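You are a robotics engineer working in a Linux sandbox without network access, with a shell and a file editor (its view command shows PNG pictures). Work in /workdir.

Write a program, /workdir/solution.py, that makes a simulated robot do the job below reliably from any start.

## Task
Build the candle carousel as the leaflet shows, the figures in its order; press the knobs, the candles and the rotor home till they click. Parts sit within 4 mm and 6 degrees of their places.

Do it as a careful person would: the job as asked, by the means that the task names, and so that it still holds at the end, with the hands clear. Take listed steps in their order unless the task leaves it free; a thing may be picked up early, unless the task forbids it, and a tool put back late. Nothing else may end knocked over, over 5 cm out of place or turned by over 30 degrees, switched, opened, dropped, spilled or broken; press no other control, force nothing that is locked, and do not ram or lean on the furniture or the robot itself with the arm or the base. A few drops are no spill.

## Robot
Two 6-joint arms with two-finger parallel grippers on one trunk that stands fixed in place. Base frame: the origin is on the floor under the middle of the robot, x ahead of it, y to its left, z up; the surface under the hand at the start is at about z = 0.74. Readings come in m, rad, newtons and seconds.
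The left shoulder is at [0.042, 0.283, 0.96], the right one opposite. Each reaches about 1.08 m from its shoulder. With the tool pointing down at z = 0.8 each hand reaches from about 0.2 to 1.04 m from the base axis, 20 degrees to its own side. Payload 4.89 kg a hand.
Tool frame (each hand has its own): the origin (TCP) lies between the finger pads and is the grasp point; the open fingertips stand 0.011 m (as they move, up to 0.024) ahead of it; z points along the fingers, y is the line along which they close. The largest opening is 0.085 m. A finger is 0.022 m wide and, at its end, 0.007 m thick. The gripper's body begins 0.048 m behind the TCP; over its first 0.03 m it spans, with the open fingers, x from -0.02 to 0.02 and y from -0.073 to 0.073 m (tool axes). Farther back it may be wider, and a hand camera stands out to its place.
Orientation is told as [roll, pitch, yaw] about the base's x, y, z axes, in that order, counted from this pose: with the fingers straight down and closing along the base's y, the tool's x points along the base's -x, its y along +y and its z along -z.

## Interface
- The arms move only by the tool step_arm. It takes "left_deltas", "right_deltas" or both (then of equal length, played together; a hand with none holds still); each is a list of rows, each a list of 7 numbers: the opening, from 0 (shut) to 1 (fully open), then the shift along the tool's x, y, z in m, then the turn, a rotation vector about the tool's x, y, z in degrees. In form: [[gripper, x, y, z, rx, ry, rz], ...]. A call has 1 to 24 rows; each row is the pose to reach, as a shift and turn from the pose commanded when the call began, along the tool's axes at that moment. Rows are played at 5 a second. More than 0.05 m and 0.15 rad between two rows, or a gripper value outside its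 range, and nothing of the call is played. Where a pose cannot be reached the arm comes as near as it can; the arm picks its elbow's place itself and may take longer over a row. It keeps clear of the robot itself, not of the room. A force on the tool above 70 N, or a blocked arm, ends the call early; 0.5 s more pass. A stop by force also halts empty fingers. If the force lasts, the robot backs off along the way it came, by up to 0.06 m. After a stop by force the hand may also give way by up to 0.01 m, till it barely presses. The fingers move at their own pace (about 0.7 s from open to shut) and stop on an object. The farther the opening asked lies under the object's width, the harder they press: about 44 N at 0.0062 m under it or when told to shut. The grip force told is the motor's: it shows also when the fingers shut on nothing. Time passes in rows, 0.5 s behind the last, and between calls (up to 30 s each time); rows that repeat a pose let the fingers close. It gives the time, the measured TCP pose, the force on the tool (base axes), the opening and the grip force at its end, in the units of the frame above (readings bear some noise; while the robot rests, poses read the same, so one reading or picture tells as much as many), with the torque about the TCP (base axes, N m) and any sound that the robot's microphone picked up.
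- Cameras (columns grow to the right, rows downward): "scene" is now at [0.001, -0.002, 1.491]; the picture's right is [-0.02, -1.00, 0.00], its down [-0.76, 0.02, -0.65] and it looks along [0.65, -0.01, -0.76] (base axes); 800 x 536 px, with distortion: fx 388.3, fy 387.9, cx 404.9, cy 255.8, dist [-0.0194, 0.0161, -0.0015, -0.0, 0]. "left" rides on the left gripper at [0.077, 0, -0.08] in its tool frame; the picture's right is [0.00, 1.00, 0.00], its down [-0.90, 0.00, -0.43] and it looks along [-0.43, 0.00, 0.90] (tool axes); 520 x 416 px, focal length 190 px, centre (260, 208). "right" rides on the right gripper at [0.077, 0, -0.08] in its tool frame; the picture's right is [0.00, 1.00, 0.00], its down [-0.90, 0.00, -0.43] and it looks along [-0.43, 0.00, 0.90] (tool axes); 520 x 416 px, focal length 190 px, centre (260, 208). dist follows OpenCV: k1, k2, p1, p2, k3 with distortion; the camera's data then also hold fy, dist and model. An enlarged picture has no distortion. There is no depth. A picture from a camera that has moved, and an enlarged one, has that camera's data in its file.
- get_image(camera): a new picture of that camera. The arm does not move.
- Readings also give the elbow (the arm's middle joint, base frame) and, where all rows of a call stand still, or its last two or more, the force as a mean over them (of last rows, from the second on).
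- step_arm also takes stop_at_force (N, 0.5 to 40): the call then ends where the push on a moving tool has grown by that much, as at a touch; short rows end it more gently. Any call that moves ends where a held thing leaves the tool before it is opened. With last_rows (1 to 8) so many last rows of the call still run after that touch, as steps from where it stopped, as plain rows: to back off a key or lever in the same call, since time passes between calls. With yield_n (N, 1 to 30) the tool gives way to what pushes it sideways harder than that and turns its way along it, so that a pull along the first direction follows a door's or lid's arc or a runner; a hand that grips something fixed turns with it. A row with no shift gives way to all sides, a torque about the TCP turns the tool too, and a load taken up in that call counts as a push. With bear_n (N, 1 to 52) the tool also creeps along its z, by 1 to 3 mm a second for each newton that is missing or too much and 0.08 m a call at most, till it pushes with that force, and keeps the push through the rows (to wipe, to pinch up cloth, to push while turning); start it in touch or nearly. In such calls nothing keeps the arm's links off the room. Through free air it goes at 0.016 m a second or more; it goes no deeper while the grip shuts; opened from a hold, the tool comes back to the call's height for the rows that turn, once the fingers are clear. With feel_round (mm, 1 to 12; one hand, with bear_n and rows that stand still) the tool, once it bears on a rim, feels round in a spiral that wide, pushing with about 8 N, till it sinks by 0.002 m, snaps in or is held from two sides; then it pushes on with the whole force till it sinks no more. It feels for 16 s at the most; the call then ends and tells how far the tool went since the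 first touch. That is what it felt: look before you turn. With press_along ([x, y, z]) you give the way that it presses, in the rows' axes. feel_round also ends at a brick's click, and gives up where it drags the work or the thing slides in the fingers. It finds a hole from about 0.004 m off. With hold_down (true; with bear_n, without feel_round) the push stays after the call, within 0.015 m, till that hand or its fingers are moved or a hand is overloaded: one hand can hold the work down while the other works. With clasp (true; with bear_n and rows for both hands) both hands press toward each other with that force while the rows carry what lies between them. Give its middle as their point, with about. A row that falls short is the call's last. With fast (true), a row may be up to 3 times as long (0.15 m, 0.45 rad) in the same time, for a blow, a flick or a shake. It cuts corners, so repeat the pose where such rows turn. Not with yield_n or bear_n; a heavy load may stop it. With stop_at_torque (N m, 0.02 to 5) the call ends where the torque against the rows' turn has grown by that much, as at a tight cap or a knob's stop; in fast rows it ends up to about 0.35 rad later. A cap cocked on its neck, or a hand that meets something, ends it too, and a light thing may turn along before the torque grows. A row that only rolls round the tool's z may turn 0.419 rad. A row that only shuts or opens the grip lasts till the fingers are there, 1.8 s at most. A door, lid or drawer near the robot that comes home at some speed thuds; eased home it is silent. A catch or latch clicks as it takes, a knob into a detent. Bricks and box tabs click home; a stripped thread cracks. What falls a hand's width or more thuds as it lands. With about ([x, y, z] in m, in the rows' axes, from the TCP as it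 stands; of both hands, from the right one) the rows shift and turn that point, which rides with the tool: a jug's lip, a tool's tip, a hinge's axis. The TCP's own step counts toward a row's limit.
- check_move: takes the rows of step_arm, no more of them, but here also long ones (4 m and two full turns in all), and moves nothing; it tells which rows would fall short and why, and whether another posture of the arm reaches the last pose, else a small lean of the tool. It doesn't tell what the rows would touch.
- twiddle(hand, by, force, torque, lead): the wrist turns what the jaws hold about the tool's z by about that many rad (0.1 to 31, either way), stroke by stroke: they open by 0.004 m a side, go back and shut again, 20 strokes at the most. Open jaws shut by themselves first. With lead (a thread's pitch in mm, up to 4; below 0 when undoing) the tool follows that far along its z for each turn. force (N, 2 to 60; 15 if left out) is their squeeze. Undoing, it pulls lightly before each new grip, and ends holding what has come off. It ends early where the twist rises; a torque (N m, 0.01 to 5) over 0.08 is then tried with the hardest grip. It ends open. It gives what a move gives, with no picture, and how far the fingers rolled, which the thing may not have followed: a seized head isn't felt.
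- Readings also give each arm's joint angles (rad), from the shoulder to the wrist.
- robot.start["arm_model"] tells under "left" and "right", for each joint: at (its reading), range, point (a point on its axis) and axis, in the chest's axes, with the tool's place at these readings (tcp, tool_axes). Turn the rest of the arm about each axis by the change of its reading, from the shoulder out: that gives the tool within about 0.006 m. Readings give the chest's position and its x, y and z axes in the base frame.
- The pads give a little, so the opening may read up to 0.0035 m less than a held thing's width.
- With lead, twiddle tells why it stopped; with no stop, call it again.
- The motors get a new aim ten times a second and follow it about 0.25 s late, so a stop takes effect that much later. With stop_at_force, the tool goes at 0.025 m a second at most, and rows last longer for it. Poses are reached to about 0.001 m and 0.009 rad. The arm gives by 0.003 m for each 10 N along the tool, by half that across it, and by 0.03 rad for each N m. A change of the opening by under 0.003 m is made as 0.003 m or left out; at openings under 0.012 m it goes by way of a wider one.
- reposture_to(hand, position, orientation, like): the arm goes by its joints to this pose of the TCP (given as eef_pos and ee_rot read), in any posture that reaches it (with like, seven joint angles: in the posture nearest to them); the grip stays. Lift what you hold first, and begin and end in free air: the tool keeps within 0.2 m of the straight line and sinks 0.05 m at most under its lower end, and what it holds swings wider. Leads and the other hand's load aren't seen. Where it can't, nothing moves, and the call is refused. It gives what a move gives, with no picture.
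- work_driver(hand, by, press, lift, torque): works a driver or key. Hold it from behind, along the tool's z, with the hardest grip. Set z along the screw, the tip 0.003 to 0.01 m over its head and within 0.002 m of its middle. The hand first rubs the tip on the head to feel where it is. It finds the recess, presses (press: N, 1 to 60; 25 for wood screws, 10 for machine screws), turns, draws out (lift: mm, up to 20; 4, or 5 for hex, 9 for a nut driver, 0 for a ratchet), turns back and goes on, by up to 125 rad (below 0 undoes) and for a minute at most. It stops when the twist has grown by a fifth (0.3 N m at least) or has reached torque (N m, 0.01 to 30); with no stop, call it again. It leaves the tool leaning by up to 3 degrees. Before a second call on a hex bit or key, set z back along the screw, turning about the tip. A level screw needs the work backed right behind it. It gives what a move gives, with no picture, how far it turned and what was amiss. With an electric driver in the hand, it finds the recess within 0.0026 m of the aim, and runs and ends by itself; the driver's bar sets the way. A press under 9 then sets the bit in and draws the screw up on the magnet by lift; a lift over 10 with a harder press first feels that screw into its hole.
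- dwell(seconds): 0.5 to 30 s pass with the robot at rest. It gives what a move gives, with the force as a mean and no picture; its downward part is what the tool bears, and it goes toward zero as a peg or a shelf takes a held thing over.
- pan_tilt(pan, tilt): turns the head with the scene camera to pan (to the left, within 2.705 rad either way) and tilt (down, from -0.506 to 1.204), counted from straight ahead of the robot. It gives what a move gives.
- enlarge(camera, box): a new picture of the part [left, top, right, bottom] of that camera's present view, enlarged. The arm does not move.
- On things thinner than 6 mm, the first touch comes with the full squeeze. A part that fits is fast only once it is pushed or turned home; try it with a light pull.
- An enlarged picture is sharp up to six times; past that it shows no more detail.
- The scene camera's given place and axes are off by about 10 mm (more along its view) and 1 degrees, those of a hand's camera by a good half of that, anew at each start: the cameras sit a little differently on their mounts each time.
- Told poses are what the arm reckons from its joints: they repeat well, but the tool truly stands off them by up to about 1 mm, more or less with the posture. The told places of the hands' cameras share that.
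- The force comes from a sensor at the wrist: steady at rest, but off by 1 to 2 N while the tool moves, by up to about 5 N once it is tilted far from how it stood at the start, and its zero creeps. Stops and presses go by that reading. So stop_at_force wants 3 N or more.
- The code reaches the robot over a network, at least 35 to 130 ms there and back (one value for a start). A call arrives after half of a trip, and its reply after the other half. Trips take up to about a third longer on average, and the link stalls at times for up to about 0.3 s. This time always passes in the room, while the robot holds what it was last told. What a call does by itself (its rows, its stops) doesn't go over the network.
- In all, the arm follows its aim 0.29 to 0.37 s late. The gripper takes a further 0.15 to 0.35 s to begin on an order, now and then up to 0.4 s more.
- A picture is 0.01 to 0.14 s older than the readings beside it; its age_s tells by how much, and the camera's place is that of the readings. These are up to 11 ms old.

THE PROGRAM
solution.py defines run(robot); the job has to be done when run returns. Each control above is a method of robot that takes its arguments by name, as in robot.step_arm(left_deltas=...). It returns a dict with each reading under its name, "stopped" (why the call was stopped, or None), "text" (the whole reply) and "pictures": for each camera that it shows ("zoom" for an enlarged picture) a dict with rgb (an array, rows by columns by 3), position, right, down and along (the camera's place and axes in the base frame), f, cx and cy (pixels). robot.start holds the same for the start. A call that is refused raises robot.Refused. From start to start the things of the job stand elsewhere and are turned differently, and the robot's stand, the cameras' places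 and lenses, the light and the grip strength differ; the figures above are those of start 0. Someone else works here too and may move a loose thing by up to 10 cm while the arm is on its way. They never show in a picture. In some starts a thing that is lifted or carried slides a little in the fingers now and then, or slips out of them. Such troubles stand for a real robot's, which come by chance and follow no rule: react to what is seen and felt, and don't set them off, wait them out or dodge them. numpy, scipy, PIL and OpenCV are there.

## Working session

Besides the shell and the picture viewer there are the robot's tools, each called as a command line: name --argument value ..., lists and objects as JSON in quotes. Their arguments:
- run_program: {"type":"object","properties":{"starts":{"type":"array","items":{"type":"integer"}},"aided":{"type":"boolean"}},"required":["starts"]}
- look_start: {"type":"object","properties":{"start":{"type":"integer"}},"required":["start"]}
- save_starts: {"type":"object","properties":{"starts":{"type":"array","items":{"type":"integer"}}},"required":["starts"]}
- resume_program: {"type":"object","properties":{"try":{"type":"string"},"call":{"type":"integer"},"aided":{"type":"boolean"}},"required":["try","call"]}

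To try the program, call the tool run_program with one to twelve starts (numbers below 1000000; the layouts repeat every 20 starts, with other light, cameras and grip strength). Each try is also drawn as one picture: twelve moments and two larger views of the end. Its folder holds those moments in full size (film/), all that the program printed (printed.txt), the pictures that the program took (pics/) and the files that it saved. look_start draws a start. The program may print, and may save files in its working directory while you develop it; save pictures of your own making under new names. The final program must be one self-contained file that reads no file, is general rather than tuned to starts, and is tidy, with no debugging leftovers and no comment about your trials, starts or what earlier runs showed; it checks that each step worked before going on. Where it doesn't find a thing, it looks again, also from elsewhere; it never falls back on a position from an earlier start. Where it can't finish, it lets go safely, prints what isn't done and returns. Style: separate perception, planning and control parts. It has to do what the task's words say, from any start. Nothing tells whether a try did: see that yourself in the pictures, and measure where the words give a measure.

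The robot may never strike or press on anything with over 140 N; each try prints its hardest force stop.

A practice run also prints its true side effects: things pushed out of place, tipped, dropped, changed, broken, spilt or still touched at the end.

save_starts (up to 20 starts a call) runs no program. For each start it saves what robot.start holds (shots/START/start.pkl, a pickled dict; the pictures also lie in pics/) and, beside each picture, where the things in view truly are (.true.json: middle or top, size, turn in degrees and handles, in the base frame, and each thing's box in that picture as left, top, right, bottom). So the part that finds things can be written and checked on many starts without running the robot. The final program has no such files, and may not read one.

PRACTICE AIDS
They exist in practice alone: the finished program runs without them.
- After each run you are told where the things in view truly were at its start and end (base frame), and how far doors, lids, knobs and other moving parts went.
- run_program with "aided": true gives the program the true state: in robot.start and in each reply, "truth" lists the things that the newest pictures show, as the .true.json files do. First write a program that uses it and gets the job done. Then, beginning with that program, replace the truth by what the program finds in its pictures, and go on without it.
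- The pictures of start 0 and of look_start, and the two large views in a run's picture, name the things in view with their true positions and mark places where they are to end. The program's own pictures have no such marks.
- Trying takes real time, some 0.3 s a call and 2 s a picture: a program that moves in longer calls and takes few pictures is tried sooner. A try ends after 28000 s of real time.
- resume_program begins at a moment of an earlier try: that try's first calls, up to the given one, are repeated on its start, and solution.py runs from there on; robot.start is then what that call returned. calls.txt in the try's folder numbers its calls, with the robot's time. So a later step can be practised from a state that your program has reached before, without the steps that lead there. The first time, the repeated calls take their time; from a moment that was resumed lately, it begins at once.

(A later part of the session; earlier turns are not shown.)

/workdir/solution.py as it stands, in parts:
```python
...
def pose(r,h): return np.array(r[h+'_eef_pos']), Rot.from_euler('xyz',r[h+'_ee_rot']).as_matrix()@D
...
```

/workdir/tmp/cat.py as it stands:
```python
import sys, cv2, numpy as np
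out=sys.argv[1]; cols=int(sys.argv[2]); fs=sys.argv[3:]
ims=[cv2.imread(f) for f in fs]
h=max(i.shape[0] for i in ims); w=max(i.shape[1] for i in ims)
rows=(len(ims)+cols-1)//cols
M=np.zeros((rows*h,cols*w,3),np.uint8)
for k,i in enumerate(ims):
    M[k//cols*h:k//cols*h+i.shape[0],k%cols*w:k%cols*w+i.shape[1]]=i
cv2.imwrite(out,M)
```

```bash
cd /workdir; d=$(ls -d runs/* | tail -1); cat $d/printed.txt | cut -c1-1200; ls $d/pics
```

```text
dict_keys(['stopped', 'text', 't', 'left_eef_pos', 'left_ee_rot', 'left_wrist_force', 'left_moment', 'left_width', 'left_grip_force', 'left_joint angles', 'left_elbow', 'right_eef_pos', 'right_ee_rot', 'right_wrist_force', 'right_moment', 'right_width', 'right_grip_force', 'right_joint angles', 'right_elbow', 'chest position', 'chest axes', 'head pan, tilt', 'truth', 'pictures', 'arm_model'])
rows 6 t 1.9 real 1.1 err [-0.2 -0.3 -0.6] [-0.002 -0.002 -0.   ] []
t: 1.9
left_eef_pos: [0.5683, 0.2184, 1.0825]
left_ee_rot: [0.0, -0.001, -0.002]
left_wrist_force: [0.5, -0.1, -0.2]
left_moment: [0.02, 0.06, 0.01]
left_width: 0.0852
left_grip_force: 0.1
left_joint angles: [0.131, 0.099, 0.0, 1.621, 1.721, 1.571, 0.129]
left_elbow: [0.1009, 0.4081, 1.3831]
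right_eef_pos: [0.4998, -0.1003, 0.9494]
right_ee_rot: [-0.002, -0.002, 0.0]
right_wrist_force: [0.1, -0.1, 0.3]
right_moment: [0.03, 0.02, 0.01]
right_width: 0.0852
right_grip_force: 0.0
right_joint angles: [0.38, 0.194, 0.0, 1.871, 2.065, 1.573, 0.38]
right_elbow: [0.133, -0.383, 1.3771]
right joints allow a turn about the tool's z of: [2.618, -3.316]
chest position: [-0.0, -0.0001, 0.96]
chest axes: [[1.0, 0.0, 0.0], [0.0, 1.0, 0.0], [0.0, 0.0, 1.0]]
head pan, tilt: [-0.023, 0.867]
dict_keys(['stopped', 'text', 't', 'left_eef_pos', 'left_ee_rot', 'left_wrist_force', 'left_moment', 'left_width', 'left_grip_force', 'left_joint angles', 'left_elbow', 'right_eef_pos', 'right_ee_rot', 'right_wrist_force', 'right_moment', 'right_width', 'right_grip_force', 'right_joint angles', 'right_elbow', "right joints allow a turn about the tool's z of", 'chest position', 'chest axes', 'head pan, tilt', 'truth', 'pictures'])
rows 12 t 5.3 real 1.86 err [-0.3 -0.4  0. ] [ 0.004  -0.004  -0.0012] []
rows 2 t 7.1 real 1.31 err [0.1 0.  1. ] [ 0.003  0.003 -0.   ] []
rows 1 t 8.0 real 0.5 err [ 0.   0.1 -0.1] [-0.005 -0.003 -0.   ] []
0.8811609745025635 dict_keys(['stopped', 'text', 'taken', 'truth', 'pictures']) taken
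0.790679931640625 dict_keys(['stopped', 'text', '2.33 times; it has an f, cx and cy of its own', 'truth', 'pictures'])
0.41277551651000977
0.3828094005584717
rows 6 t 10.3 real 1.2 err [0.2 0.5 0.1] [ 0.0001 -0.0001  0.0004] []
t: 10.3
left_eef_pos: [0.4497, 0.1195, 1.0001]
left_ee_rot: [0.005, 0.003, -1.573]
left_wrist_force: [0.6, -0.2, -0.3]
left_moment: [0.04, 0.08, 0.01]
left_width: 0.0216
left_grip_force: 0.1
left_joint angles: [0.382, 0.019, 0.0, 1.925, 1.948, 1.574, -1.19]
left_elbow: [0.0646, 0.41, 1.385]
right_eef_pos: [0.5002, -0.1495, 1.0001]
right_ee_rot: [0.0, -0.611, 0.524]
right_wrist_force: [-0.3, 0.2, -1.0]
right_moment: [-0.02, -0.1, -0.04]
right_width: 0.0
right_grip_force: 34.1
right_joint angles: [0.199, -0.094, 0.0, 2.325, 2.817, 1.386, -0.269]
right_elbow: [0.019, -0.421, 1.383]
right joints allow a turn about the tool's z of: [3.316, -2.793]
chest position: [-0.0, -0.0001, 0.96]
chest axes: [[1.0, 0.0, 0.0], [0.0, 1.0, 0.0], [0.0, 0.0, 1.0]]
head pan, tilt: [-0.023, 0.867]
rows 1 t 11.2 real 0.56 err [-0.1 -0.6 -0.2] [ 0.0015  0.0007 -0.0005] []
rows 1 t 12.1 real 0.58 err [ 0.1  0.4 -0.1] [ 0.0001 -0.0001 -0.0016] []
rows 1 t 13.0 real 0.57 err [-0.5  0.4 -0.1] [ 0.0015  0.0007 -0.0005] []
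{'position': array([ 0.4064, -0.2041,  1.0217]), 'right': array([-0.4994,  0.8664,  0.0014]), 'down': array([0.4273, 0.2448, 0.8703]), 'along': array([ 0.7537,  0.4353, -0.4924]), 'f': 190.3, 'cx': 260.0, 'cy': 208.0, 'age_s': 0.016} (array([ 0.5   , -0.1496,  0.9999]), array([[-0.70999338, -0.49960835,  0.4962871 ],
       [-0.40840277,  0.86624985,  0.2877818 ],
       [-0.57368682,  0.00163815, -0.8190731 ]]))
{'stopped': None, 'text': 'right hand would fall short: row 2 (row 2: joint 6 at its end (1 is at the shoulder); short by 0.002 m and 1.03 rad; another posture of the arm reaches the last pose)', 'right hand would fall short': 'row 2 (row 2: joint 6 at its end (1 is at the shoulder); short by 0.002 m and 1.03 rad; another posture of the arm reaches the last pose)', 'truth': [{'name': 'carousel base', 'centre': [0.595, 0.048, 0.756], 'size': [0.2, 0.2, 0.032], 'yaw': -180.0, 'tilt': 0, 'foot_top_z': [0.74, 0.772]}, {'name': 'spindle bearing', 'centre': [0.435, -0.036, 0.749], 'size': [0.02, 0.02, 0.018], 'yaw': -100.0, 'tilt': 0, 'foot_top_z': [0.74, 0.758]}, {'name': 'carousel spindle', 'centre': [0.751, -0.215, 0.832], 'size': [0.016, 0.016, 0.175], 'yaw': 96.0, 'tilt': 0, 'foot_top_z': [0.745, 0.92]}, {'name': 'carousel turntable', 'centre': [0.536, 0.242, 0.752], 'size': [0.104, 0.099, 0.025], 'yaw': 62.0, 'tilt': 0, 'foot_top_z': [0.74, 0.765]}, {'name': 'wooden fir', 'centre': [0.525, -0.183, 0.766], 'size': [0.024, 0.024, 0.052], 'yaw': -50.0, 'tilt': 0, 'foot_top_z': [0.74, 0.792]}, {'name': 'wooden snowman', 'centre': [0.454, -0.135, 0.763], 'size': [0.024, 0.024, 0.047], '
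{'stopped': None, 'text': 'right hand would fall short: row 1 (row 1: joint 2 at its end (1 is at the shoulder); short by 0.18 m and 0.0 rad; no clear posture reaches the last pose from here)', 'right hand would fall short': 'row 1 (row 1: joint 2 at its end (1 is at the shoulder); short by 0.18 m and 0.0 rad; no clear posture reaches the last pose from here)', 'truth': [{'name': 'carousel base', 'centre': [0.595, 0.048, 0.756], 'size': [0.2, 0.2, 0.032], 'yaw': -180.0, 'tilt': 0, 'foot_top_z': [0.74, 0.772]}, {'name': 'spindle bearing', 'centre': [0.435, -0.036, 0.749], 'size': [0.02, 0.02, 0.018], 'yaw': -100.0, 'tilt': 0, 'foot_top_z': [0.74, 0.758]}, {'name': 'carousel spindle', 'centre': [0.751, -0.215, 0.832], 'size': [0.016, 0.016, 0.175], 'yaw': 96.0, 'tilt': 0, 'foot_top_z': [0.745, 0.92]}, {'name': 'carousel turntable', 'centre': [0.536, 0.242, 0.752], 'size': [0.104, 0.099, 0.025], 'yaw': 62.0, 'tilt': 0, 'foot_top_z': [0.74, 0.765]}, {'name': 'wooden fir', 'centre': [0.525, -0.183, 0.766], 'size': [0.024, 0.024, 0.052], 'yaw': -50.0, 'tilt': 0, 'foot_top_z': [0.74, 0.792]}, {'name': 'wooden snowman', 'centre': [0.454, -0.135, 0.763], 'size': [0.024, 0.024, 0.047], 'yaw'
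t: 14.3
left_eef_pos: [0.4497, 0.1196, 1.0001]
left_ee_rot: [0.004, 0.003, -1.573]
left_wrist_force: [0.8, 0.1, -0.2]
left_mean force: [0.34, -0.05, -0.43]
left_moment: [0.0, 0.11, 0.01]
left_width: 0.0216
left_grip_force: 0.0
left_joint angles: [0.384, 0.019, 0.0, 1.925, 1.948, 1.576, -1.19]
left_elbow: [0.0646, 0.41, 1.385]
right_eef_pos: [0.5001, -0.1496, 0.9999]
right_ee_rot: [0.002, -0.611, 0.522]
right_wrist_force: [-0.2, 0.1, -0.9]
right_mean force: [-0.3, 0.11, -0.94]
right_moment: [0.0, -0.09, -0.03]
right_width: 0.0
right_grip_force: 33.9
right_joint angles: [0.199, -0.094, 0.0, 2.325, 2.815, 1.388, -0.269]
right_elbow: [0.019, -0.421, 1.383]
chest position: [-0.0, -0.0001, 0.96]
chest axes: [[1.0, 0.0, 0.0], [0.0, 1.0, 0.0], [0.0, 0.0, 1.0]]
head pan, tilt: [-0.023, 0.867]
000_left.json
000_left.png
000_right.json
000_right.png
000_scene.json
000_scene.png
006_scene.json
006_scene.png
007_zoom.json
007_zoom.png
008_zoom.json
008_zoom.png
009_right.json
009_right.png
010_zoom.json
010_zoom.png
015_right.json
015_right.png
```

```bash
cd /workdir; P=runs/005_start0/pics; python3 tmp/cat.py tmp/a.png 2 $P/007_zoom.png $P/008_zoom.png $P/009_right.png $P/010_zoom.png; cat $P/010_zoom.json
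```

```text
{"position": [0.3735, -0.1196, 1.08], "right": [-0.0003, 1.0, -0.0039], "down": [0.9014, 0.002, 0.4329], "along": [0.4329, -0.0035, -0.9014], "f": 706.8, "cx": 260.0, "cy": 29.7, "age_s": 0.042}
```

View /workdir/tmp/a.png

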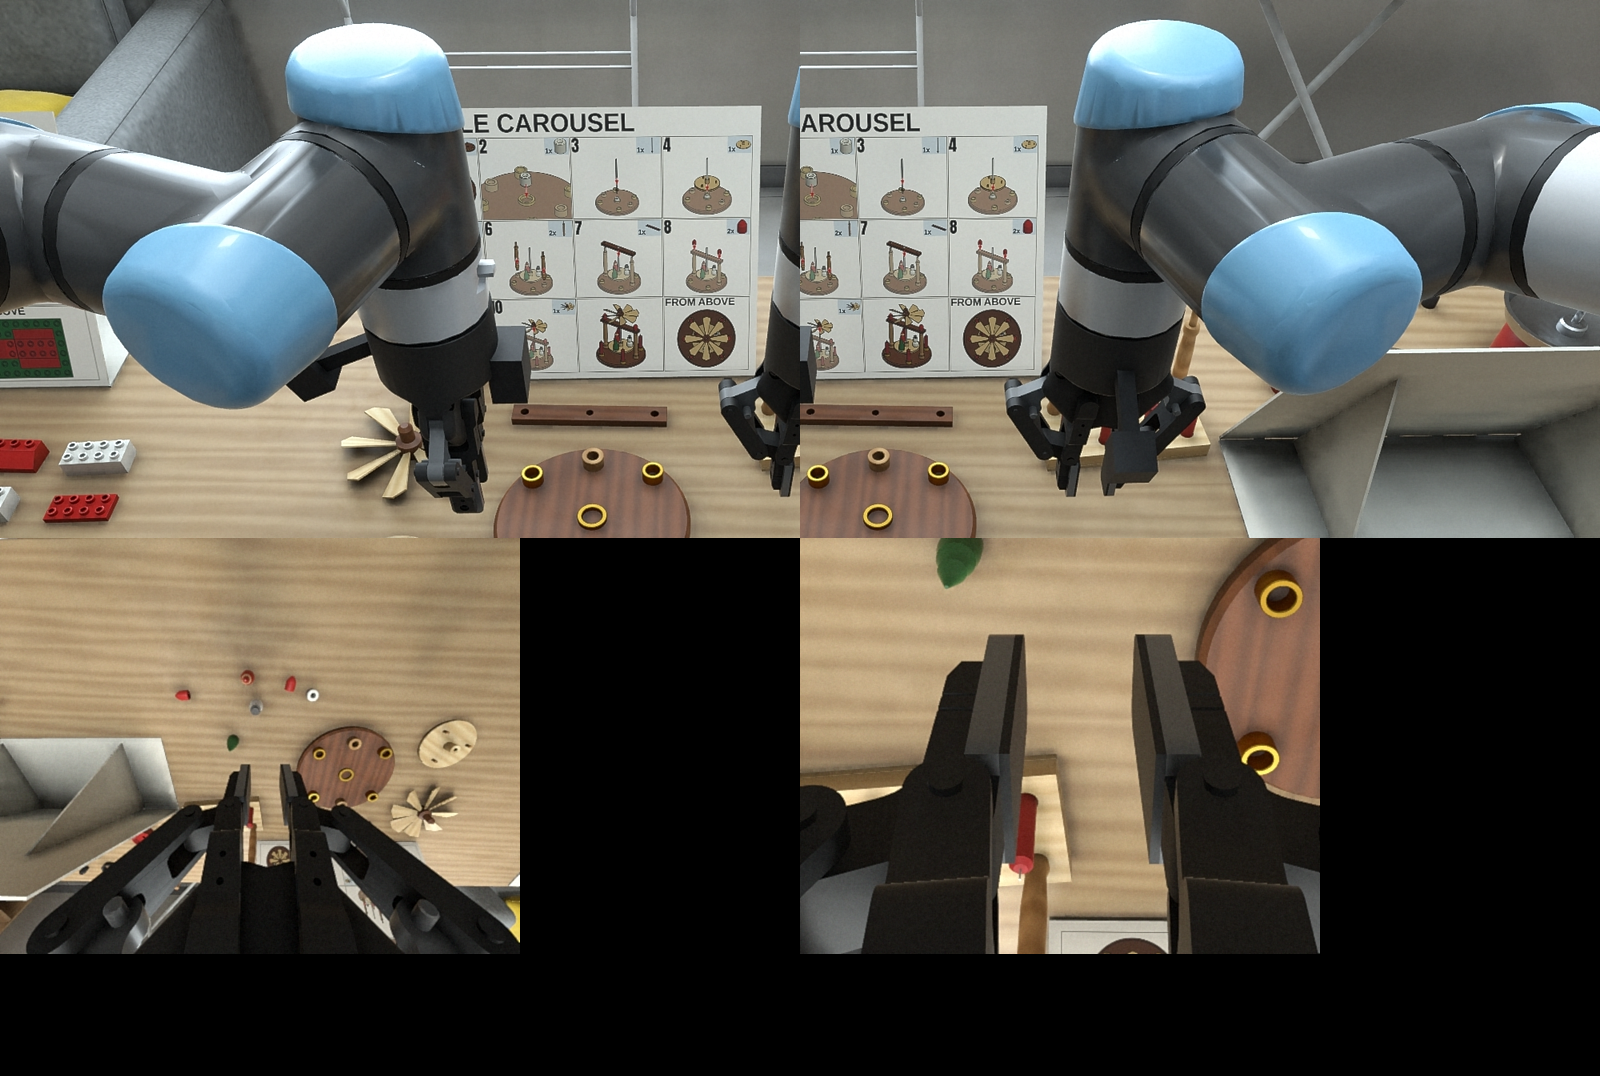

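```bash
cd /workdir; cat > tmp/exlib.py <<'E'
import numpy as np, time, pickle
from scipy.spatial.transform import Rotation as Rot
np.set_printoptions(precision=4,suppress=True,linewidth=160)
D=np.diag([-1.,1,-1])
def Rz(a): return Rot.from_euler('z',a,degrees=True).as_matrix()
def Ry(a): return Rot.from_euler('y',a,degrees=True).as_matrix()
def Rx(a): return Rot.from_euler('x',a,degrees=True).as_matrix()
def ori(yaw,tilt=0): return Rz(yaw)@Ry(-tilt)@D
LOG=[]
class Arm:
    def __init__(s,robot,h):
        s.robot=robot; s.h=h; s.read(robot.start); s.cp,s.cR=s.p.copy(),s.R.copy(); s.g=min(1,s.r[h+'_width']/.085)
    def read(s,r):
        s.r=r; s.p=np.array(r[s.h+'_eef_pos']); s.R=Rot.from_euler('xyz',r[s.h+'_ee_rot']).as_matrix()@D
        s.f=np.array(r[s.h+'_wrist_force']); s.w=r[s.h+'_width']; s.q=np.array(r[s.h+'_joint angles'])
    def move(s,p=None,R=None,g=None,step=.04,hold=0,**kw):
        p=s.cp if p is None else np.array(p,float); R=s.cR if R is None else R
        if g is not None: s.g=g
        while True:
            d=s.cR.T@(p-s.cp); w=Rot.from_matrix(s.cR.T@R).as_rotvec()
            n=int(max(1,np.ceil(np.linalg.norm(d)/step),np.ceil(np.linalg.norm(w)/.14)))
            m=min(n,24-hold)
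            rows=[[s.g,*(d*k/n),*np.degrees(w*k/n)] for k in range(1,m+1)]
            rows+=[rows[-1]]*hold
            r=s.robot.step_arm(**{s.h+'_deltas':rows},**kw); s.read(r)
            s.cp=s.cp+s.cR@d*m/n; s.cR=s.cR@Rot.from_rotvec(w*m/n).as_matrix()
            if r['stopped'] or 'bear_n' in kw:
                s.cp,s.cR=s.p.copy(),s.R.copy(); return r
            if m==n: return r
    def err(s): return np.round((s.p-s.cp)*1000,1), np.round(Rot.from_matrix(s.R@s.cR.T).as_rotvec()*1000,1)
    def pic(s,tag,box=None,**extra):
        q=s.robot.get_image(camera=s.h) if box is None else s.robot.enlarge(camera=s.h,box=[int(b) for b in box])
        c=list(q['pictures'].values())[0]
        LOG.append(dict(c,tag=tag,hand=s.h,p=s.p.copy(),R=s.R.copy(),w=s.w,q=s.q.copy(),**extra)); return c
    def zoom(s,tag,X,half,**extra):
        c0=s.robot.start['pictures'][s.h]; st=s.robot.start
        p0=np.array(st[s.h+'_eef_pos']); R0=Rot.from_euler('xyz',st[s.h+'_ee_rot']).as_matrix()@D
        Y=R0@(s.R.T@(np.array(X)-s.p))+p0-c0['position']
        z=Y@c0['along']; u=c0['cx']+c0['f']*(Y@c0['right'])/z; v=c0['cy']+c0['f']*(Y@c0['down'])/z
        hh=min(207,max(35,c0['f']*half/z)); hw=hh*1.25
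        u=np.clip(u,hw,520-hw); v=np.clip(v,hh,416-hh)
        return s.pic(tag,[u-hw,v-hh,u+hw,v+hh],**extra)
def extra(r):
    skip=('left_','right_e','right_j','right j','left j','chest','head','t:','right_w','right_g','right_m')
    return [l for l in r['text'].split('\n') if not l.startswith(skip)]
def save(): pickle.dump(LOG,open('log.pkl','wb'))
E
cat tmp/exlib.py > solution.py; cat >> solution.py <<'E'
def run(robot):
    L=Arm(robot,'left'); A=Arm(robot,'right')
    L.move([.4,.5,1.15])
    A.move([.45,-.3,.95],ori(0)); print(A.err())
    for d in [0,0,.2,.2,.2,.2,.5,-.2,-.2,-.2,-.5,-.5,0,1,-1]:
        A.move(A.cp+[0,d/1000,0]); print('y',d,A.p,*A.err(),A.q)
    for d in [.3,.3,.3,-.3,-.3,-.3,2,-2]:
        A.move(A.cp+[d/1000,0,0],hold=1); print('x',d,A.p,*A.err(),A.q)
    for k in range(6):
        A.move(A.cp+[0,0,-.01]); print('z',A.p,*A.err(),A.q)
    A.move([.35,-.35,.80],g=0,hold=3)
    r=A.move([.35,-.35,.75],stop_at_force=4,step=.005); print(extra(r),r['stopped'],A.p,A.f)
    r=A.move(hold=2); print(extra(r),A.p,A.f)
    A.move(A.cp+[0,0,.01]); print(A.p,*A.err(),A.f)
    r=A.move(bear_n=20,hold=12); print(extra(r),A.p,A.f)
    r=A.move(hold=2); print(extra(r),A.p,A.f)
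    A.move(A.cp+[0,0,.02]); print(A.p,*A.err(),A.f)
    A.move(A.cp+[0,0,.2],g=1)
    B=np.array([.595,.048,.765])
    for yaw,tilt,h in [(0,0,.2),(60,0,.2),(120,0,.2),(170,0,.2),(120,-20,.2),(30,25,.12),(-40,0,.12),(-100,0,.2),(-60,-20,.2)]:
        R=ori(yaw,tilt)
        look=R@np.array([-.2,0,.98])
        cam=B-look*(h+.08)
        A.move(cam-R@np.array([.077,0,-.08]),R,hold=1)
        print(yaw,tilt,A.p,*A.err())
        A.zoom('base',B,.105)
        A.zoom('ring',B,.03)
    A.move([.5,-.1,1.05],ori(0))
    for g in [1,.6,.3,0]:
        A.move(g=g,hold=4); A.pic('pads',[150,190,370,366]); A.pic('pads',[216,200,304,270]); print(A.w)
    save()
E
```

```text
(no output)
```

run_program --starts '[0]' --aided true

```text
start 0: the program ran to its end; ended at 82 s after 79 calls; force stops 1, the hardest at 112 N; side effects: none; picture: runs/006_start0/film.png
truly, at the start (base frame, m): carousel base middle [0.595, 0.048, 0.756], turned -180.0 degrees; spindle bearing middle [0.435, -0.036, 0.749], turned -100.0 degrees; carousel spindle middle [0.751, -0.215, 0.832], turned 96.0 degrees; carousel turntable middle [0.536, 0.242, 0.752], turned 62.0 degrees; wooden fir middle [0.525, -0.183, 0.766], turned -50.0 degrees; wooden snowman middle [0.454, -0.135, 0.763], turned 124.0 degrees; wooden gnome middle [0.405, -0.149, 0.766], turned 91.0 degrees; carousel post middle [0.744, -0.147, 0.819], turned 96.0 degrees; carousel post middle [0.758, -0.284, 0.819], turned 96.0 degrees; carousel crossbar middle [0.755, 0.056, 0.745], turned -93.0 degrees; post knob middle [0.434, -0.268, 0.749], turned -110.0 degrees; post knob middle [0.415, -0.074, 0.749], turned 171.0 degrees; carousel rotor middle [0.709, 0.251, 0.761], turned 86.0 degrees;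 carousel candle middle [0.692, -0.152, 0.778], turned 96.0 degrees; carousel candle middle [0.697, -0.198, 0.778], turned 96.0 degrees; carousel candle middle [0.701, -0.243, 0.778], turned 96.0 degrees
truly, at the end (base frame, m): carousel base middle [0.595, 0.048, 0.756], turned -180.0 degrees; spindle bearing middle [0.435, -0.036, 0.749], turned -100.0 degrees; carousel spindle middle [0.751, -0.215, 0.832], turned 96.0 degrees; carousel turntable middle [0.536, 0.242, 0.752], turned 62.0 degrees; wooden fir middle [0.525, -0.183, 0.766], turned -50.0 degrees; wooden snowman middle [0.454, -0.135, 0.763], turned 124.0 degrees; wooden gnome middle [0.405, -0.149, 0.766], turned 91.0 degrees; carousel post middle [0.744, -0.147, 0.819], turned 96.0 degrees; carousel post middle [0.758, -0.284, 0.819], turned 96.0 degrees; carousel crossbar middle [0.755, 0.056, 0.745], turned -93.0 degrees; post knob middle [0.434, -0.268, 0.749], turned -110.0 degrees; post knob middle [0.415, -0.074, 0.749], turned 171.0 degrees; carousel rotor middle [0.709, 0.251, 0.761], turned 86.0 degrees; carousel candle middle [0.692, -0.152, 0.778], turned 96.0 degrees; carousel candle middle [0.697, -0.198, 0.778], turned 96.0 degrees; carousel candle middle [0.701, -0.243, 0.778], turned 96.0 degrees
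-0.134  0.     2.21   2.073  1.571 -0.037]
x -0.3 [ 0.4498 -0.3     0.9502] [-0.2  0.3  0.2] [0. 0. 0.] [-0.037 -0.138  0.     2.211  2.073  1.571 -0.037]
x 2 [ 0.4519 -0.3001  0.9499] [-0.1  0.2 -0.1] [0. 0. 0.] [-0.037 -0.133  0.     2.206  2.075  1.571 -0.037]
x -2 [ 0.4498 -0.2998  0.9501] [-0.2  0.5  0.1] [0. 0. 0.] [-0.037 -0.138  0.     2.211  2.073  1.571 -0.037]
z [ 0.4498 -0.3     0.9402] [-0.2  0.3  0.2] [0. 0. 0.] [-0.037 -0.122  0.     2.227  2.105  1.571 -0.037]
z [ 0.45   -0.3001  0.9306] [-0.   0.2  0.6] [0. 0. 0.] [-0.037 -0.108  0.     2.243  2.135  1.571 -0.037]
z [ 0.4498 -0.2999  0.9205] [-0.2  0.4  0.5] [0. 0. 0.] [-0.037 -0.091  0.     2.26   2.168  1.571 -0.037]
z [ 0.4501 -0.3001  0.9102] [0.1 0.2 0.2] [0. 0. 0.] [-0.037 -0.072  0.     2.276  2.203  1.571 -0.037]
z [ 0.4503 -0.3     0.9003] [0.3 0.3 0.3] [0. 0. 0.] [-0.037 -0.054  0.     2.29   2.236  1.571 -0.037]
z [ 0.4502 -0.2999  0.8904] [0.2 0.4 0.4] [0. 0. 0.] [-0.037 -0.033  0.     2.304  2.271  1.571 -0.037]
["stopped in row 10 (right hand): the force on the tool changed by as much as was asked; the commanded pose now lies on the row's line, as far along as the tool got"] stopped in row 10 (right hand): the force on the tool changed by as much as was asked; the commanded pose now lies on the row's line, as far along as the tool got [ 0.3502 -0.3502  0.7639] [ 1.  -0.3  0.7]
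[] [ 0.35   -0.3502  0.7636] [ 0.2 -0.1  0. ]
[ 0.35   -0.3501  0.7737] [-0.2  0.1 -0.2] [ 0. -2. -0.] [-0.2 -0.3 -0.5]
['stops so far: 1, the hardest at 112 N', 'stopped in row 4 (right hand): the force on the tool passed its limit at 112 N (the readings are from after the stop); the commanded pose is now the measured one'] [ 0.3495 -0.3496  0.7637] [-0.2 -0.1 -0.5]
['stops so far: 1, the hardest at 112 N'] [ 0.35   -0.3499  0.7635] [ 0.3 -0.7  0.4]
[ 0.3497 -0.3501  0.7839] [ 0.2 -0.5  0.2] [ 0. -5.  0.] [-0.3  0.  -0.6]
0 0 [0.6161 0.0476 0.9594] [ 0.1 -0.4 -0. ] [-0.  2.  1.]
60 0 [0.6061 0.0655 0.9592] [ 0.6 -0.7 -0.2] [-0.3 -4.5 -2.2]
120 0 [0.5852 0.066  0.9589] [ 0.7 -0.2 -0.5] [ 0.3 -4.5  1.6]
170 0 [0.5751 0.0509 0.9595] [ 0.8 -0.7  0.1] [ 2.4 -3.5  1.9]
120 -20 [0.552  0.1227 0.94  ] [ 0.1  0.  -0.5] [-0.3 -3.4 -2.4]
30 25 [0.582  0.0395 0.8859] [ 0.4 -0.8  0.1] [-0.7 -2.4  0.6]
-40 0 [0.6241 0.0239 0.8812] [ 0.8 -0.3  0.2] [-1.3 -1.5 -3.9]
-100 0 [0.5915 0.0268 0.9599] [ 0.1 -0.5  0.5] [-0.  -0.  -1.7]
-60 -20 [ 0.6384 -0.027   0.9406] [ 0.3 -0.3  0.1] [2.5 1.5 0.2]
0.0852
0.0512
0.0252
0.0
```

```bash
cd /workdir; d=$(ls -d runs/* | tail -1); cat $d/printed.txt | cut -c1-600; ls $d; python3 tmp/cat.py tmp/a.png 4 $(ls $d/pics/*zoom.png | head -12)
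```

```text
(array([-0.5, -0.3,  0.3]), array([ 1., -3.,  0.]))
y 0 [ 0.45   -0.3     0.9501] [-0.   0.   0.1] [0. 0. 0.] [-0.037 -0.138  0.     2.211  2.073  1.571 -0.037]
y 0 [ 0.45   -0.3     0.9501] [-0.   0.   0.1] [0. 0. 0.] [-0.037 -0.138  0.     2.211  2.073  1.571 -0.037]
y 0.2 [ 0.45   -0.3     0.9501] [-0.  -0.2  0.1] [0. 0. 0.] [-0.037 -0.138  0.     2.211  2.073  1.571 -0.037]
y 0.2 [ 0.45   -0.3     0.9501] [-0.  -0.4  0.1] [0. 0. 0.] [-0.037 -0.138  0.     2.211  2.073  1.571 -0.037]
y 0.2 [ 0.45   -0.3     0.9501] [-0.  -0.6  0.1] [0. 0. 0.] [-0.037 -0.138  0.     2.211  2.073  1.571 -0.037]
y 0.2 [ 0.4499 -0.299   0.95  ] [-0.1  0.2  0. ] [0. 0. 0.] [-0.033 -0.136  0.     2.21   2.073  1.571 -0.033]
y 0.5 [ 0.4499 -0.2991  0.95  ] [-0.1 -0.4  0. ] [0. 0. 0.] [-0.033 -0.136  0.     2.21   2.073  1.571 -0.033]
y -0.2 [ 0.4499 -0.2991  0.95  ] [-0.1 -0.2  0. ] [0. 0. 0.] [-0.033 -0.136  0.     2.21   2.073  1.571 -0.033]
y -0.2 [ 0.4499 -0.2991  0.95  ] [-0.1  0.   0. ] [0. 0. 0.] [-0.033 -0.136  0.     2.21   2.073  1.571 -0.033]
y -0.2 [ 0.4499 -0.2991  0.95  ] [-0.1  0.2  0. ] [0. 0. 0.] [-0.033 -0.136  0.     2.21   2.073  1.571 -0.033]
y -0.5 [ 0.4498 -0.3     0.95  ] [-0.2 -0.2  0. ] [0. 0. 0.] [-0.037 -0.138  0.     2.211  2.073  1.571 -0.037]
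y -0.5 [ 0.4498 -0.2999  0.95  ] [-0.2  0.4  0. ] [0. 0. 0.] [-0.037 -0.138  0.     2.211  2.073  1.571 -0.037]
y 0 [ 0.4498 -0.3     0.95  ] [-0.2  0.3  0. ] [0. 0. 0.] [-0.037 -0.138  0.     2.211  2.073  1.571 -0.037]
y 1 [ 0.45   -0.299   0.9498] [-0.   0.3 -0.2] [0. 0. 0.] [-0.033 -0.136  0.     2.21   2.073  1.571 -0.033]
y -1 [ 0.45   -0.3001  0.9499] [-0.   0.2 -0.1] [0. 0. 0.] [-0.037 -0.138  0.     2.211  2.073  1.571 -0.037]
x 0.3 [ 0.4501 -0.3001  0.9499] [-0.2  0.2 -0.1] [0. 0. 0.] [-0.037 -0.138  0.     2.211  2.073  1.571 -0.037]
x 0.3 [ 0.4508 -0.3     0.95  ] [0.2 0.3 0. ] [0. 0. 0.] [-0.037 -0.134  0.     2.21   2.073  1.571 -0.037]
x 0.3 [ 0.4508 -0.3     0.95  ] [-0.1  0.3  0. ] [0. 0. 0.] [-0.037 -0.134  0.     2.21   2.073  1.571 -0.037]
x -0.3 [ 0.4508 -0.3     0.95  ] [0.2 0.3 0. ] [0. 0. 0.] [-0.037 -0.134  0.     2.21   2.073  1.571 -0.037]
x -0.3 [ 0.4508 -0.3     0.95  ] [0.5 0.3 0. ] [0. 0. 0.] [-0.037 -0.134  0.     2.21   2.073  1.571 -0.037]
x -0.3 [ 0.4498 -0.3     0.9502] [-0.2  0.3  0.2] [0. 0. 0.] [-0.037 -0.138  0.     2.211  2.073  1.571 -0.037]
x 2 [ 0.4519 -0.3001  0.9499] [-0.1  0.2 -0.1] [0. 0. 0.] [-0.037 -0.133  0.     2.206  2.075  1.571 -0.037]
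x -2 [ 0.4498 -0.2998  0.9501] [-0.2  0.5  0.1] [0. 0. 0.] [-0.037 -0.138  0.     2.211  2.073  1.571 -0.037]
z [ 0.4498 -0.3     0.9402] [-0.2  0.3  0.2] [0. 0. 0.] [-0.037 -0.122  0.     2.227  2.105  1.571 -0.037]
z [ 0.45   -0.3001  0.9306] [-0.   0.2  0.6] [0. 0. 0.] [-0.037 -0.108  0.     2.243  2.135  1.571 -0.037]
z [ 0.4498 -0.2999  0.9205] [-0.2  0.4  0.5] [0. 0. 0.] [-0.037 -0.091  0.     2.26   2.168  1.571 -0.037]
z [ 0.4501 -0.3001  0.9102] [0.1 0.2 0.2] [0. 0. 0.] [-0.037 -0.072  0.     2.276  2.203  1.571 -0.037]
z [ 0.4503 -0.3     0.9003] [0.3 0.3 0.3] [0. 0. 0.] [-0.037 -0.054  0.     2.29   2.236  1.571 -0.037]
z [ 0.4502 -0.2999  0.8904] [0.2 0.4 0.4] [0. 0. 0.] [-0.037 -0.033  0.     2.304  2.271  1.571 -0.037]
["stopped in row 10 (right hand): the force on the tool changed by as much as was asked; the commanded pose now lies on the row's line, as far along as the tool got"] stopped in row 10 (right hand): the force on the tool changed by as much as was asked; the commanded pose now lies on the row's line, as far along as the tool got [ 0.3502 -0.3502  0.7639] [ 1.  -0.3  0.7]
[] [ 0.35   -0.3502  0.7636] [ 0.2 -0.1  0. ]
[ 0.35   -0.3501  0.7737] [-0.2  0.1 -0.2] [ 0. -2. -0.] [-0.2 -0.3 -0.5]
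['stops so far: 1, the hardest at 112 N', 'stopped in row 4 (right hand): the force on the tool passed its limit at 112 N (the readings are from after the stop); the commanded pose is now the measured one'] [ 0.3495 -0.3496  0.7637] [-0.2 -0.1 -0.5]
['stops so far: 1, the hardest at 112 N'] [ 0.35   -0.3499  0.7635] [ 0.3 -0.7  0.4]
[ 0.3497 -0.3501  0.7839] [ 0.2 -0.5  0.2] [ 0. -5.  0.] [-0.3  0.  -0.6]
0 0 [0.6161 0.0476 0.9594] [ 0.1 -0.4 -0. ] [-0.  2.  1.]
60 0 [0.6061 0.0655 0.9592] [ 0.6 -0.7 -0.2] [-0.3 -4.5 -2.2]
120 0 [0.5852 0.066  0.9589] [ 0.7 -0.2 -0.5] [ 0.3 -4.5  1.6]
170 0 [0.5751 0.0509 0.9595] [ 0.8 -0.7  0.1] [ 2.4 -3.5  1.9]
120 -20 [0.552  0.1227 0.94  ] [ 0.1  0.  -0.5] [-0.3 -3.4 -2.4]
30 25 [0.582  0.0395 0.8859] [ 0.4 -0.8  0.1] [-0.7 -2.4  0.6]
-40 0 [0.6241 0.0239 0.8812] [ 0.8 -0.3  0.2] [-1.3 -1.5 -3.9]
-100 0 [0.5915 0.0268 0.9599] [ 0.1 -0.5  0.5] [-0.  -0.  -1.7]
-60 -20 [ 0.6384 -0.027   0.9406] [ 0.3 -0.3  0.1] [2.5 1.5 0.2]
0.0852
0.0512
0.0252
0.0
calls.txt
film
film.png
log.pkl
pics
printed.txt
solution.py
```

View /workdir/tmp/a.png

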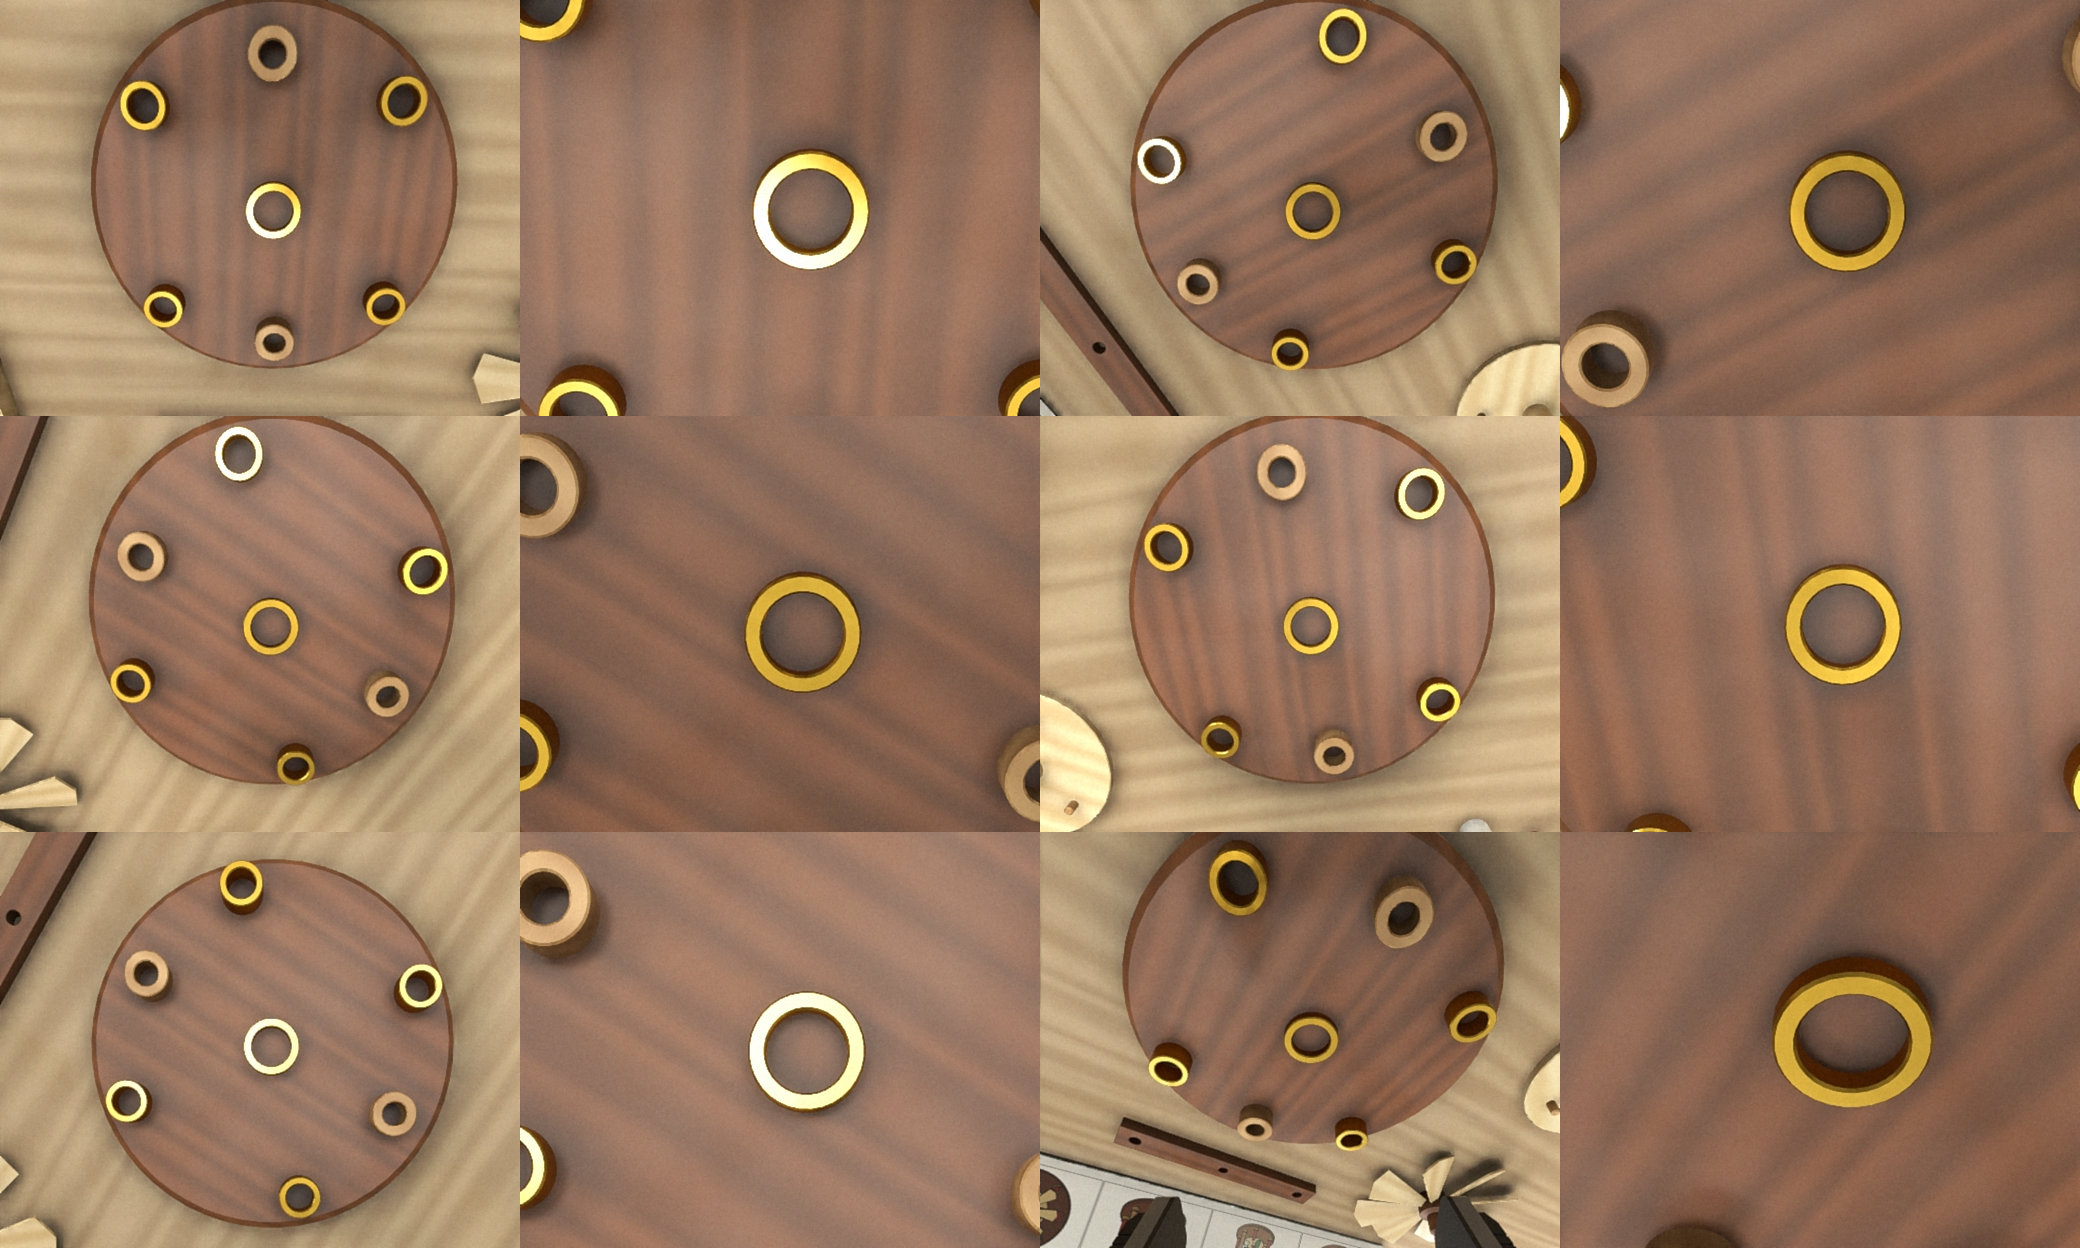

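```bash
cd /workdir
cat tmp/exlib.py > solution.py; cat >> solution.py <<'E'
def look(A,X,yaw,tilt,dist,half,tag):
    R=ori(yaw,tilt); d=R@np.array([-.2,0,.98])
    A.move(np.array(X)-d*dist-R@np.array([.077,0,-.08]),R,hold=2)
    if np.abs(A.err()[0]).max()>2: print('short',tag,A.err())
    A.zoom(tag,X,half)
def run(robot):
    L=Arm(robot,'left'); A=Arm(robot,'right')
    T={}
    for t in robot.start['truth']: T.setdefault(t['name'].split()[-1],t)
    B=np.array([.595,.048,.765])
    A.move([.4,-.45,1.15])
    for yaw,tilt,h in [(0,0,.2),(-70,0,.2),(-160,0,.2),(-120,-20,.2),(-30,25,.12),(100,0,.2)]:
        look(L,B,yaw,tilt,h+.08,.105,'base')
    L.move([.5,.3,1.15],ori(0))
    for name,zt,gy,top in [('bearing',.750,0,1),('fir',.752,0,1),('snowman',.755,0,1),('gnome',.752,90,1),('knob',.742,-110,0),('candle',.79,0,1),('spindle',.89,0,1),('post',.855,0,1),('turntable',.752,0,1),('rotor',.768,0,1)]:
        t=T[name]; c=np.array(t['centre']); H,O,sg=(A,L,1) if c[1]<.1 else (L,A,-1)
        O.move([.45,sg*.4,1.2],ori(0))
        H.move([c[0]-.03,c[1],1.08],ori(0),g=1)
        size=max(t['size'])
        look(H,c,0,40 if name not in('spindle','post') else 45,.2 if size<.1 else .27,size*.6+.008,name+'_side')
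        look(H,c,0,0,.2 if size<.1 else .27,size*.6+.008,name+'_top')
        if name=='knob': gy=-20
        H.move([c[0],c[1],zt+.1],ori(gy),g=.5,hold=2)
        H.move([c[0],c[1],zt+.0235],step=.02,hold=1)
        H.move(g=0,hold=4); print(name,'width',H.w,H.r[H.h+'_grip_force'],H.f,extra(H.r))
        gp,gR=H.cp.copy(),H.cR.copy(); loc=H.R.T@(c-H.p)
        H.move(H.cp+[0,0,.06],step=.015); print('  up',H.w,H.f,extra(H.r))
        H.zoom(name+'_held',H.p+H.R@loc,size*.6+.012)
        H.move([c[0],c[1],1.1])
        H.move([.5,-sg*.08,1.1],ori(sg*75,60),hold=2); print('  show',H.w,H.err(),extra(H.r))
        X=H.p+H.R@loc
        look(O,X,-sg*105,10,.2 if size<.1 else .25,size*.55+.006,name+'_show')
        foot=H.p+H.R@(loc+[0,0,t['size'][2]/2])
        if size>.1 and name in('spindle','post'): O.zoom(name+'_foot',foot-H.R[:,2]*.01,.02)
        look(O,foot,-sg*105,55,.2,.02,name+'_under')
        O.move([.45,sg*.4,1.2],ori(0))
        H.move([c[0],c[1],1.1],gR); H.move(gp+[0,0,.03]); H.move(gp+[0,0,.0005],step=.004,stop_at_force=6); print('  back',H.p-gp,H.w,extra(H.r))
        H.move(g=.5,hold=3); H.move(H.cp+[0,0,.2])
    c=np.array(T['crossbar']['centre']); L.move([.45,.4,1.2],ori(0))
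    look(A,c,0,0,.25,.08,'bar'); A.zoom('bar',c,.02); A.zoom('bar',c+[0,.072,0],.02)
    save()
E
```

```text
(no output)
```

run_program --starts '[0]' --aided true

```text
start 0: the program ran to its end; ended at 459 s after 251 calls; force stops 0; side effects: none; picture: runs/007_start0/film.png
truly, at the start (base frame, m): carousel base middle [0.595, 0.048, 0.756], turned -180.0 degrees; spindle bearing middle [0.435, -0.036, 0.749], turned -100.0 degrees; carousel spindle middle [0.751, -0.215, 0.832], turned 96.0 degrees; carousel turntable middle [0.536, 0.242, 0.752], turned 62.0 degrees; wooden fir middle [0.525, -0.183, 0.766], turned -50.0 degrees; wooden snowman middle [0.454, -0.135, 0.763], turned 124.0 degrees; wooden gnome middle [0.405, -0.149, 0.766], turned 91.0 degrees; carousel post middle [0.744, -0.147, 0.819], turned 96.0 degrees; carousel post middle [0.758, -0.284, 0.819], turned 96.0 degrees; carousel crossbar middle [0.755, 0.056, 0.745], turned -93.0 degrees; post knob middle [0.434, -0.268, 0.749], turned -110.0 degrees; post knob middle [0.415, -0.074, 0.749], turned 171.0 degrees; carousel rotor middle [0.709, 0.251, 0.761], turned 86.0 degrees; carousel candle middle [0.692, -0.152, 0.778], turned 96.0 degrees; carousel candle middle [0.697, -0.198, 0.778], turned 96.0 degrees; carousel candle middle [0.701, -0.243, 0.778], turned 96.0 degrees
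truly, at the end (base frame, m): carousel base middle [0.595, 0.048, 0.756], turned -180.0 degrees; spindle bearing middle [0.434, -0.036, 0.749], turned -102.0 degrees; carousel spindle middle [0.753, -0.213, 0.833], turned 98.0 degrees; carousel turntable middle [0.541, 0.335, 0.752], turned 58.0 degrees; wooden fir middle [0.525, -0.183, 0.766], turned -45.0 degrees; wooden snowman middle [0.454, -0.135, 0.763], turned 135.0 degrees; wooden gnome middle [0.405, -0.149, 0.766], turned 91.0 degrees; carousel post middle [0.744, -0.148, 0.819], turned 98.0 degrees; carousel post middle [0.758, -0.284, 0.819], turned 96.0 degrees; carousel crossbar middle [0.755, 0.056, 0.745], turned -93.0 degrees; post knob middle [0.434, -0.268, 0.749], turned -110.0 degrees; post knob middle [0.415, -0.074, 0.749], turned 171.0 degrees; carousel rotor middle [0.709, 0.252, 0.761], turned 85.0 degrees; carousel candle middle [0.693, -0.153, 0.778], turned 101.0 degrees; carousel candle middle [0.697, -0.198, 0.778], turned 96.0 degrees; carousel candle middle [0.701, -0.244, 0.778], turned 96.0 degrees
,  1.1])) []
  back [-0.0003  0.0001  0.0005] 0.0196 []
fir width 0.0207 43.6 [-0.1 -0.5  2.6] []
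  up 0.0207 [ 0.1 -0.4 -0.2] []
  show 0.0207 (array([-0.4, -0.1, -0.3]), array([ 1.7, -0.5,  2. ])) []
  back [-0.0003  0.0001  0.0007] 0.0207 []
snowman width 0.0177 43.6 [-1.2 -3.6 10.9] []
  up 0.0177 [ 0.2  0.  -0.6] []
  show 0.0177 (array([ 0. , -0.4, -0.1]), array([ 1.5, -1.4, -1.7])) []
  back [-0.0002  0.0002  0.0039] 0.0177 ["stopped in row 8 (right hand): the force on the tool changed by as much as was asked; the commanded pose now lies on the row's line, as far along as the tool got"]
gnome width 0.0219 43.8 [ 0.6 -0.5 -0.1] []
  up 0.0219 [ 0.6 -0.3 -0.7] []
  show 0.0219 (array([0.5, 0. , 0.3]), array([ 2.7,  2.9, -0.9])) []
short gnome_show (array([-2.5, -0.8, -1.3]), array([ 2. ,  1.5, -1.8]))
  back [-0.0002 -0.0002  0.0006] 0.0219 []
short knob_side (array([ 2.5,  0. , 35.2]), array([ -3.3, 111.1,  -0.4]))
short knob_top (array([ 2.1, -0.3, 25.4]), array([  0., 112.,   0.]))
knob width 0.0 35.8 [ 0.7 -0.5  0.5] []
  up 0.0 [ 0.7 -0.6 -0.2] []
  show 0.0 (array([29.4, -0.4, 20.7]), array([ -1.2, 112.7,  -5.2])) []
  back [-0.0086 -0.0001  0.031 ] 0.0 []
short candle_side (array([ 4.5, -0.4,  5.7]), array([ -1.6, 115.1,  -1.2]))
short candle_top (array([ 4.2, -1.2, -3.6]), array([  2. , 113. ,  -0.1]))
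candle width 0.0139 43.6 [ 0.7 -0.4  0.7] []
  up 0.0139 [ 0.8 -0.3 -0.1] []
  show 0.0139 (array([29. , -1.1, 21.4]), array([  0.7, 117.1,  -2.5])) []
  back [-0.0026 -0.0002  0.0147] 0.0139 ["stopped in row 7 (right hand): the force on the tool changed by as much as was asked; the commanded pose now lies on the row's line, as far along as the tool got"]
spindle width 0.006 41.5 [ 0.2 -0.5  0.4] []
  up 0.006 [ 0.2 -0.4 -1. ] []
  show 0.006 (array([ 0. , -1.8, -0.3]), array([2.6, 2.9, 3.1])) []
  back [-0.0005 -0.0003  0.0007] 0.006 []
post width 0.0163 44.2 [ 0.4 -0.6  0.5] []
  up 0.0163 [ 0.5 -0.6 -0.6] []
  show 0.0163 (array([-0.5, -0.9,  0.7]), array([ 2.5,  2.4, -1.8])) []
short post_show (array([-2.2, -0.7, -1.3]), array([ 2.9, -2.8, -7.1]))
  back [ 0.     -0.0005  0.0007] 0.0163 []
turntable width 0.0 32.5 [-0.2  0.1 -0.1] []
  up 0.0 [ 0.  0. -1.] []
  show 0.0 (array([-1.5,  0. ,  0.2]), array([ 7.3,  0.4, -1.4])) []
  back [0.0003 0.0012 0.0009] 0.0 []
rotor width 0.016 43.6 [0.  0.1 0.1] []
  up 0.016 [ 0.3  0.  -1.2] []
  show 0.016 (array([-1.5,  0.1, -0.5]), array([ 2.3, -4.1, -2.2])) []
  back [0.0003 0.0002 0.0015] 0.016 []
```

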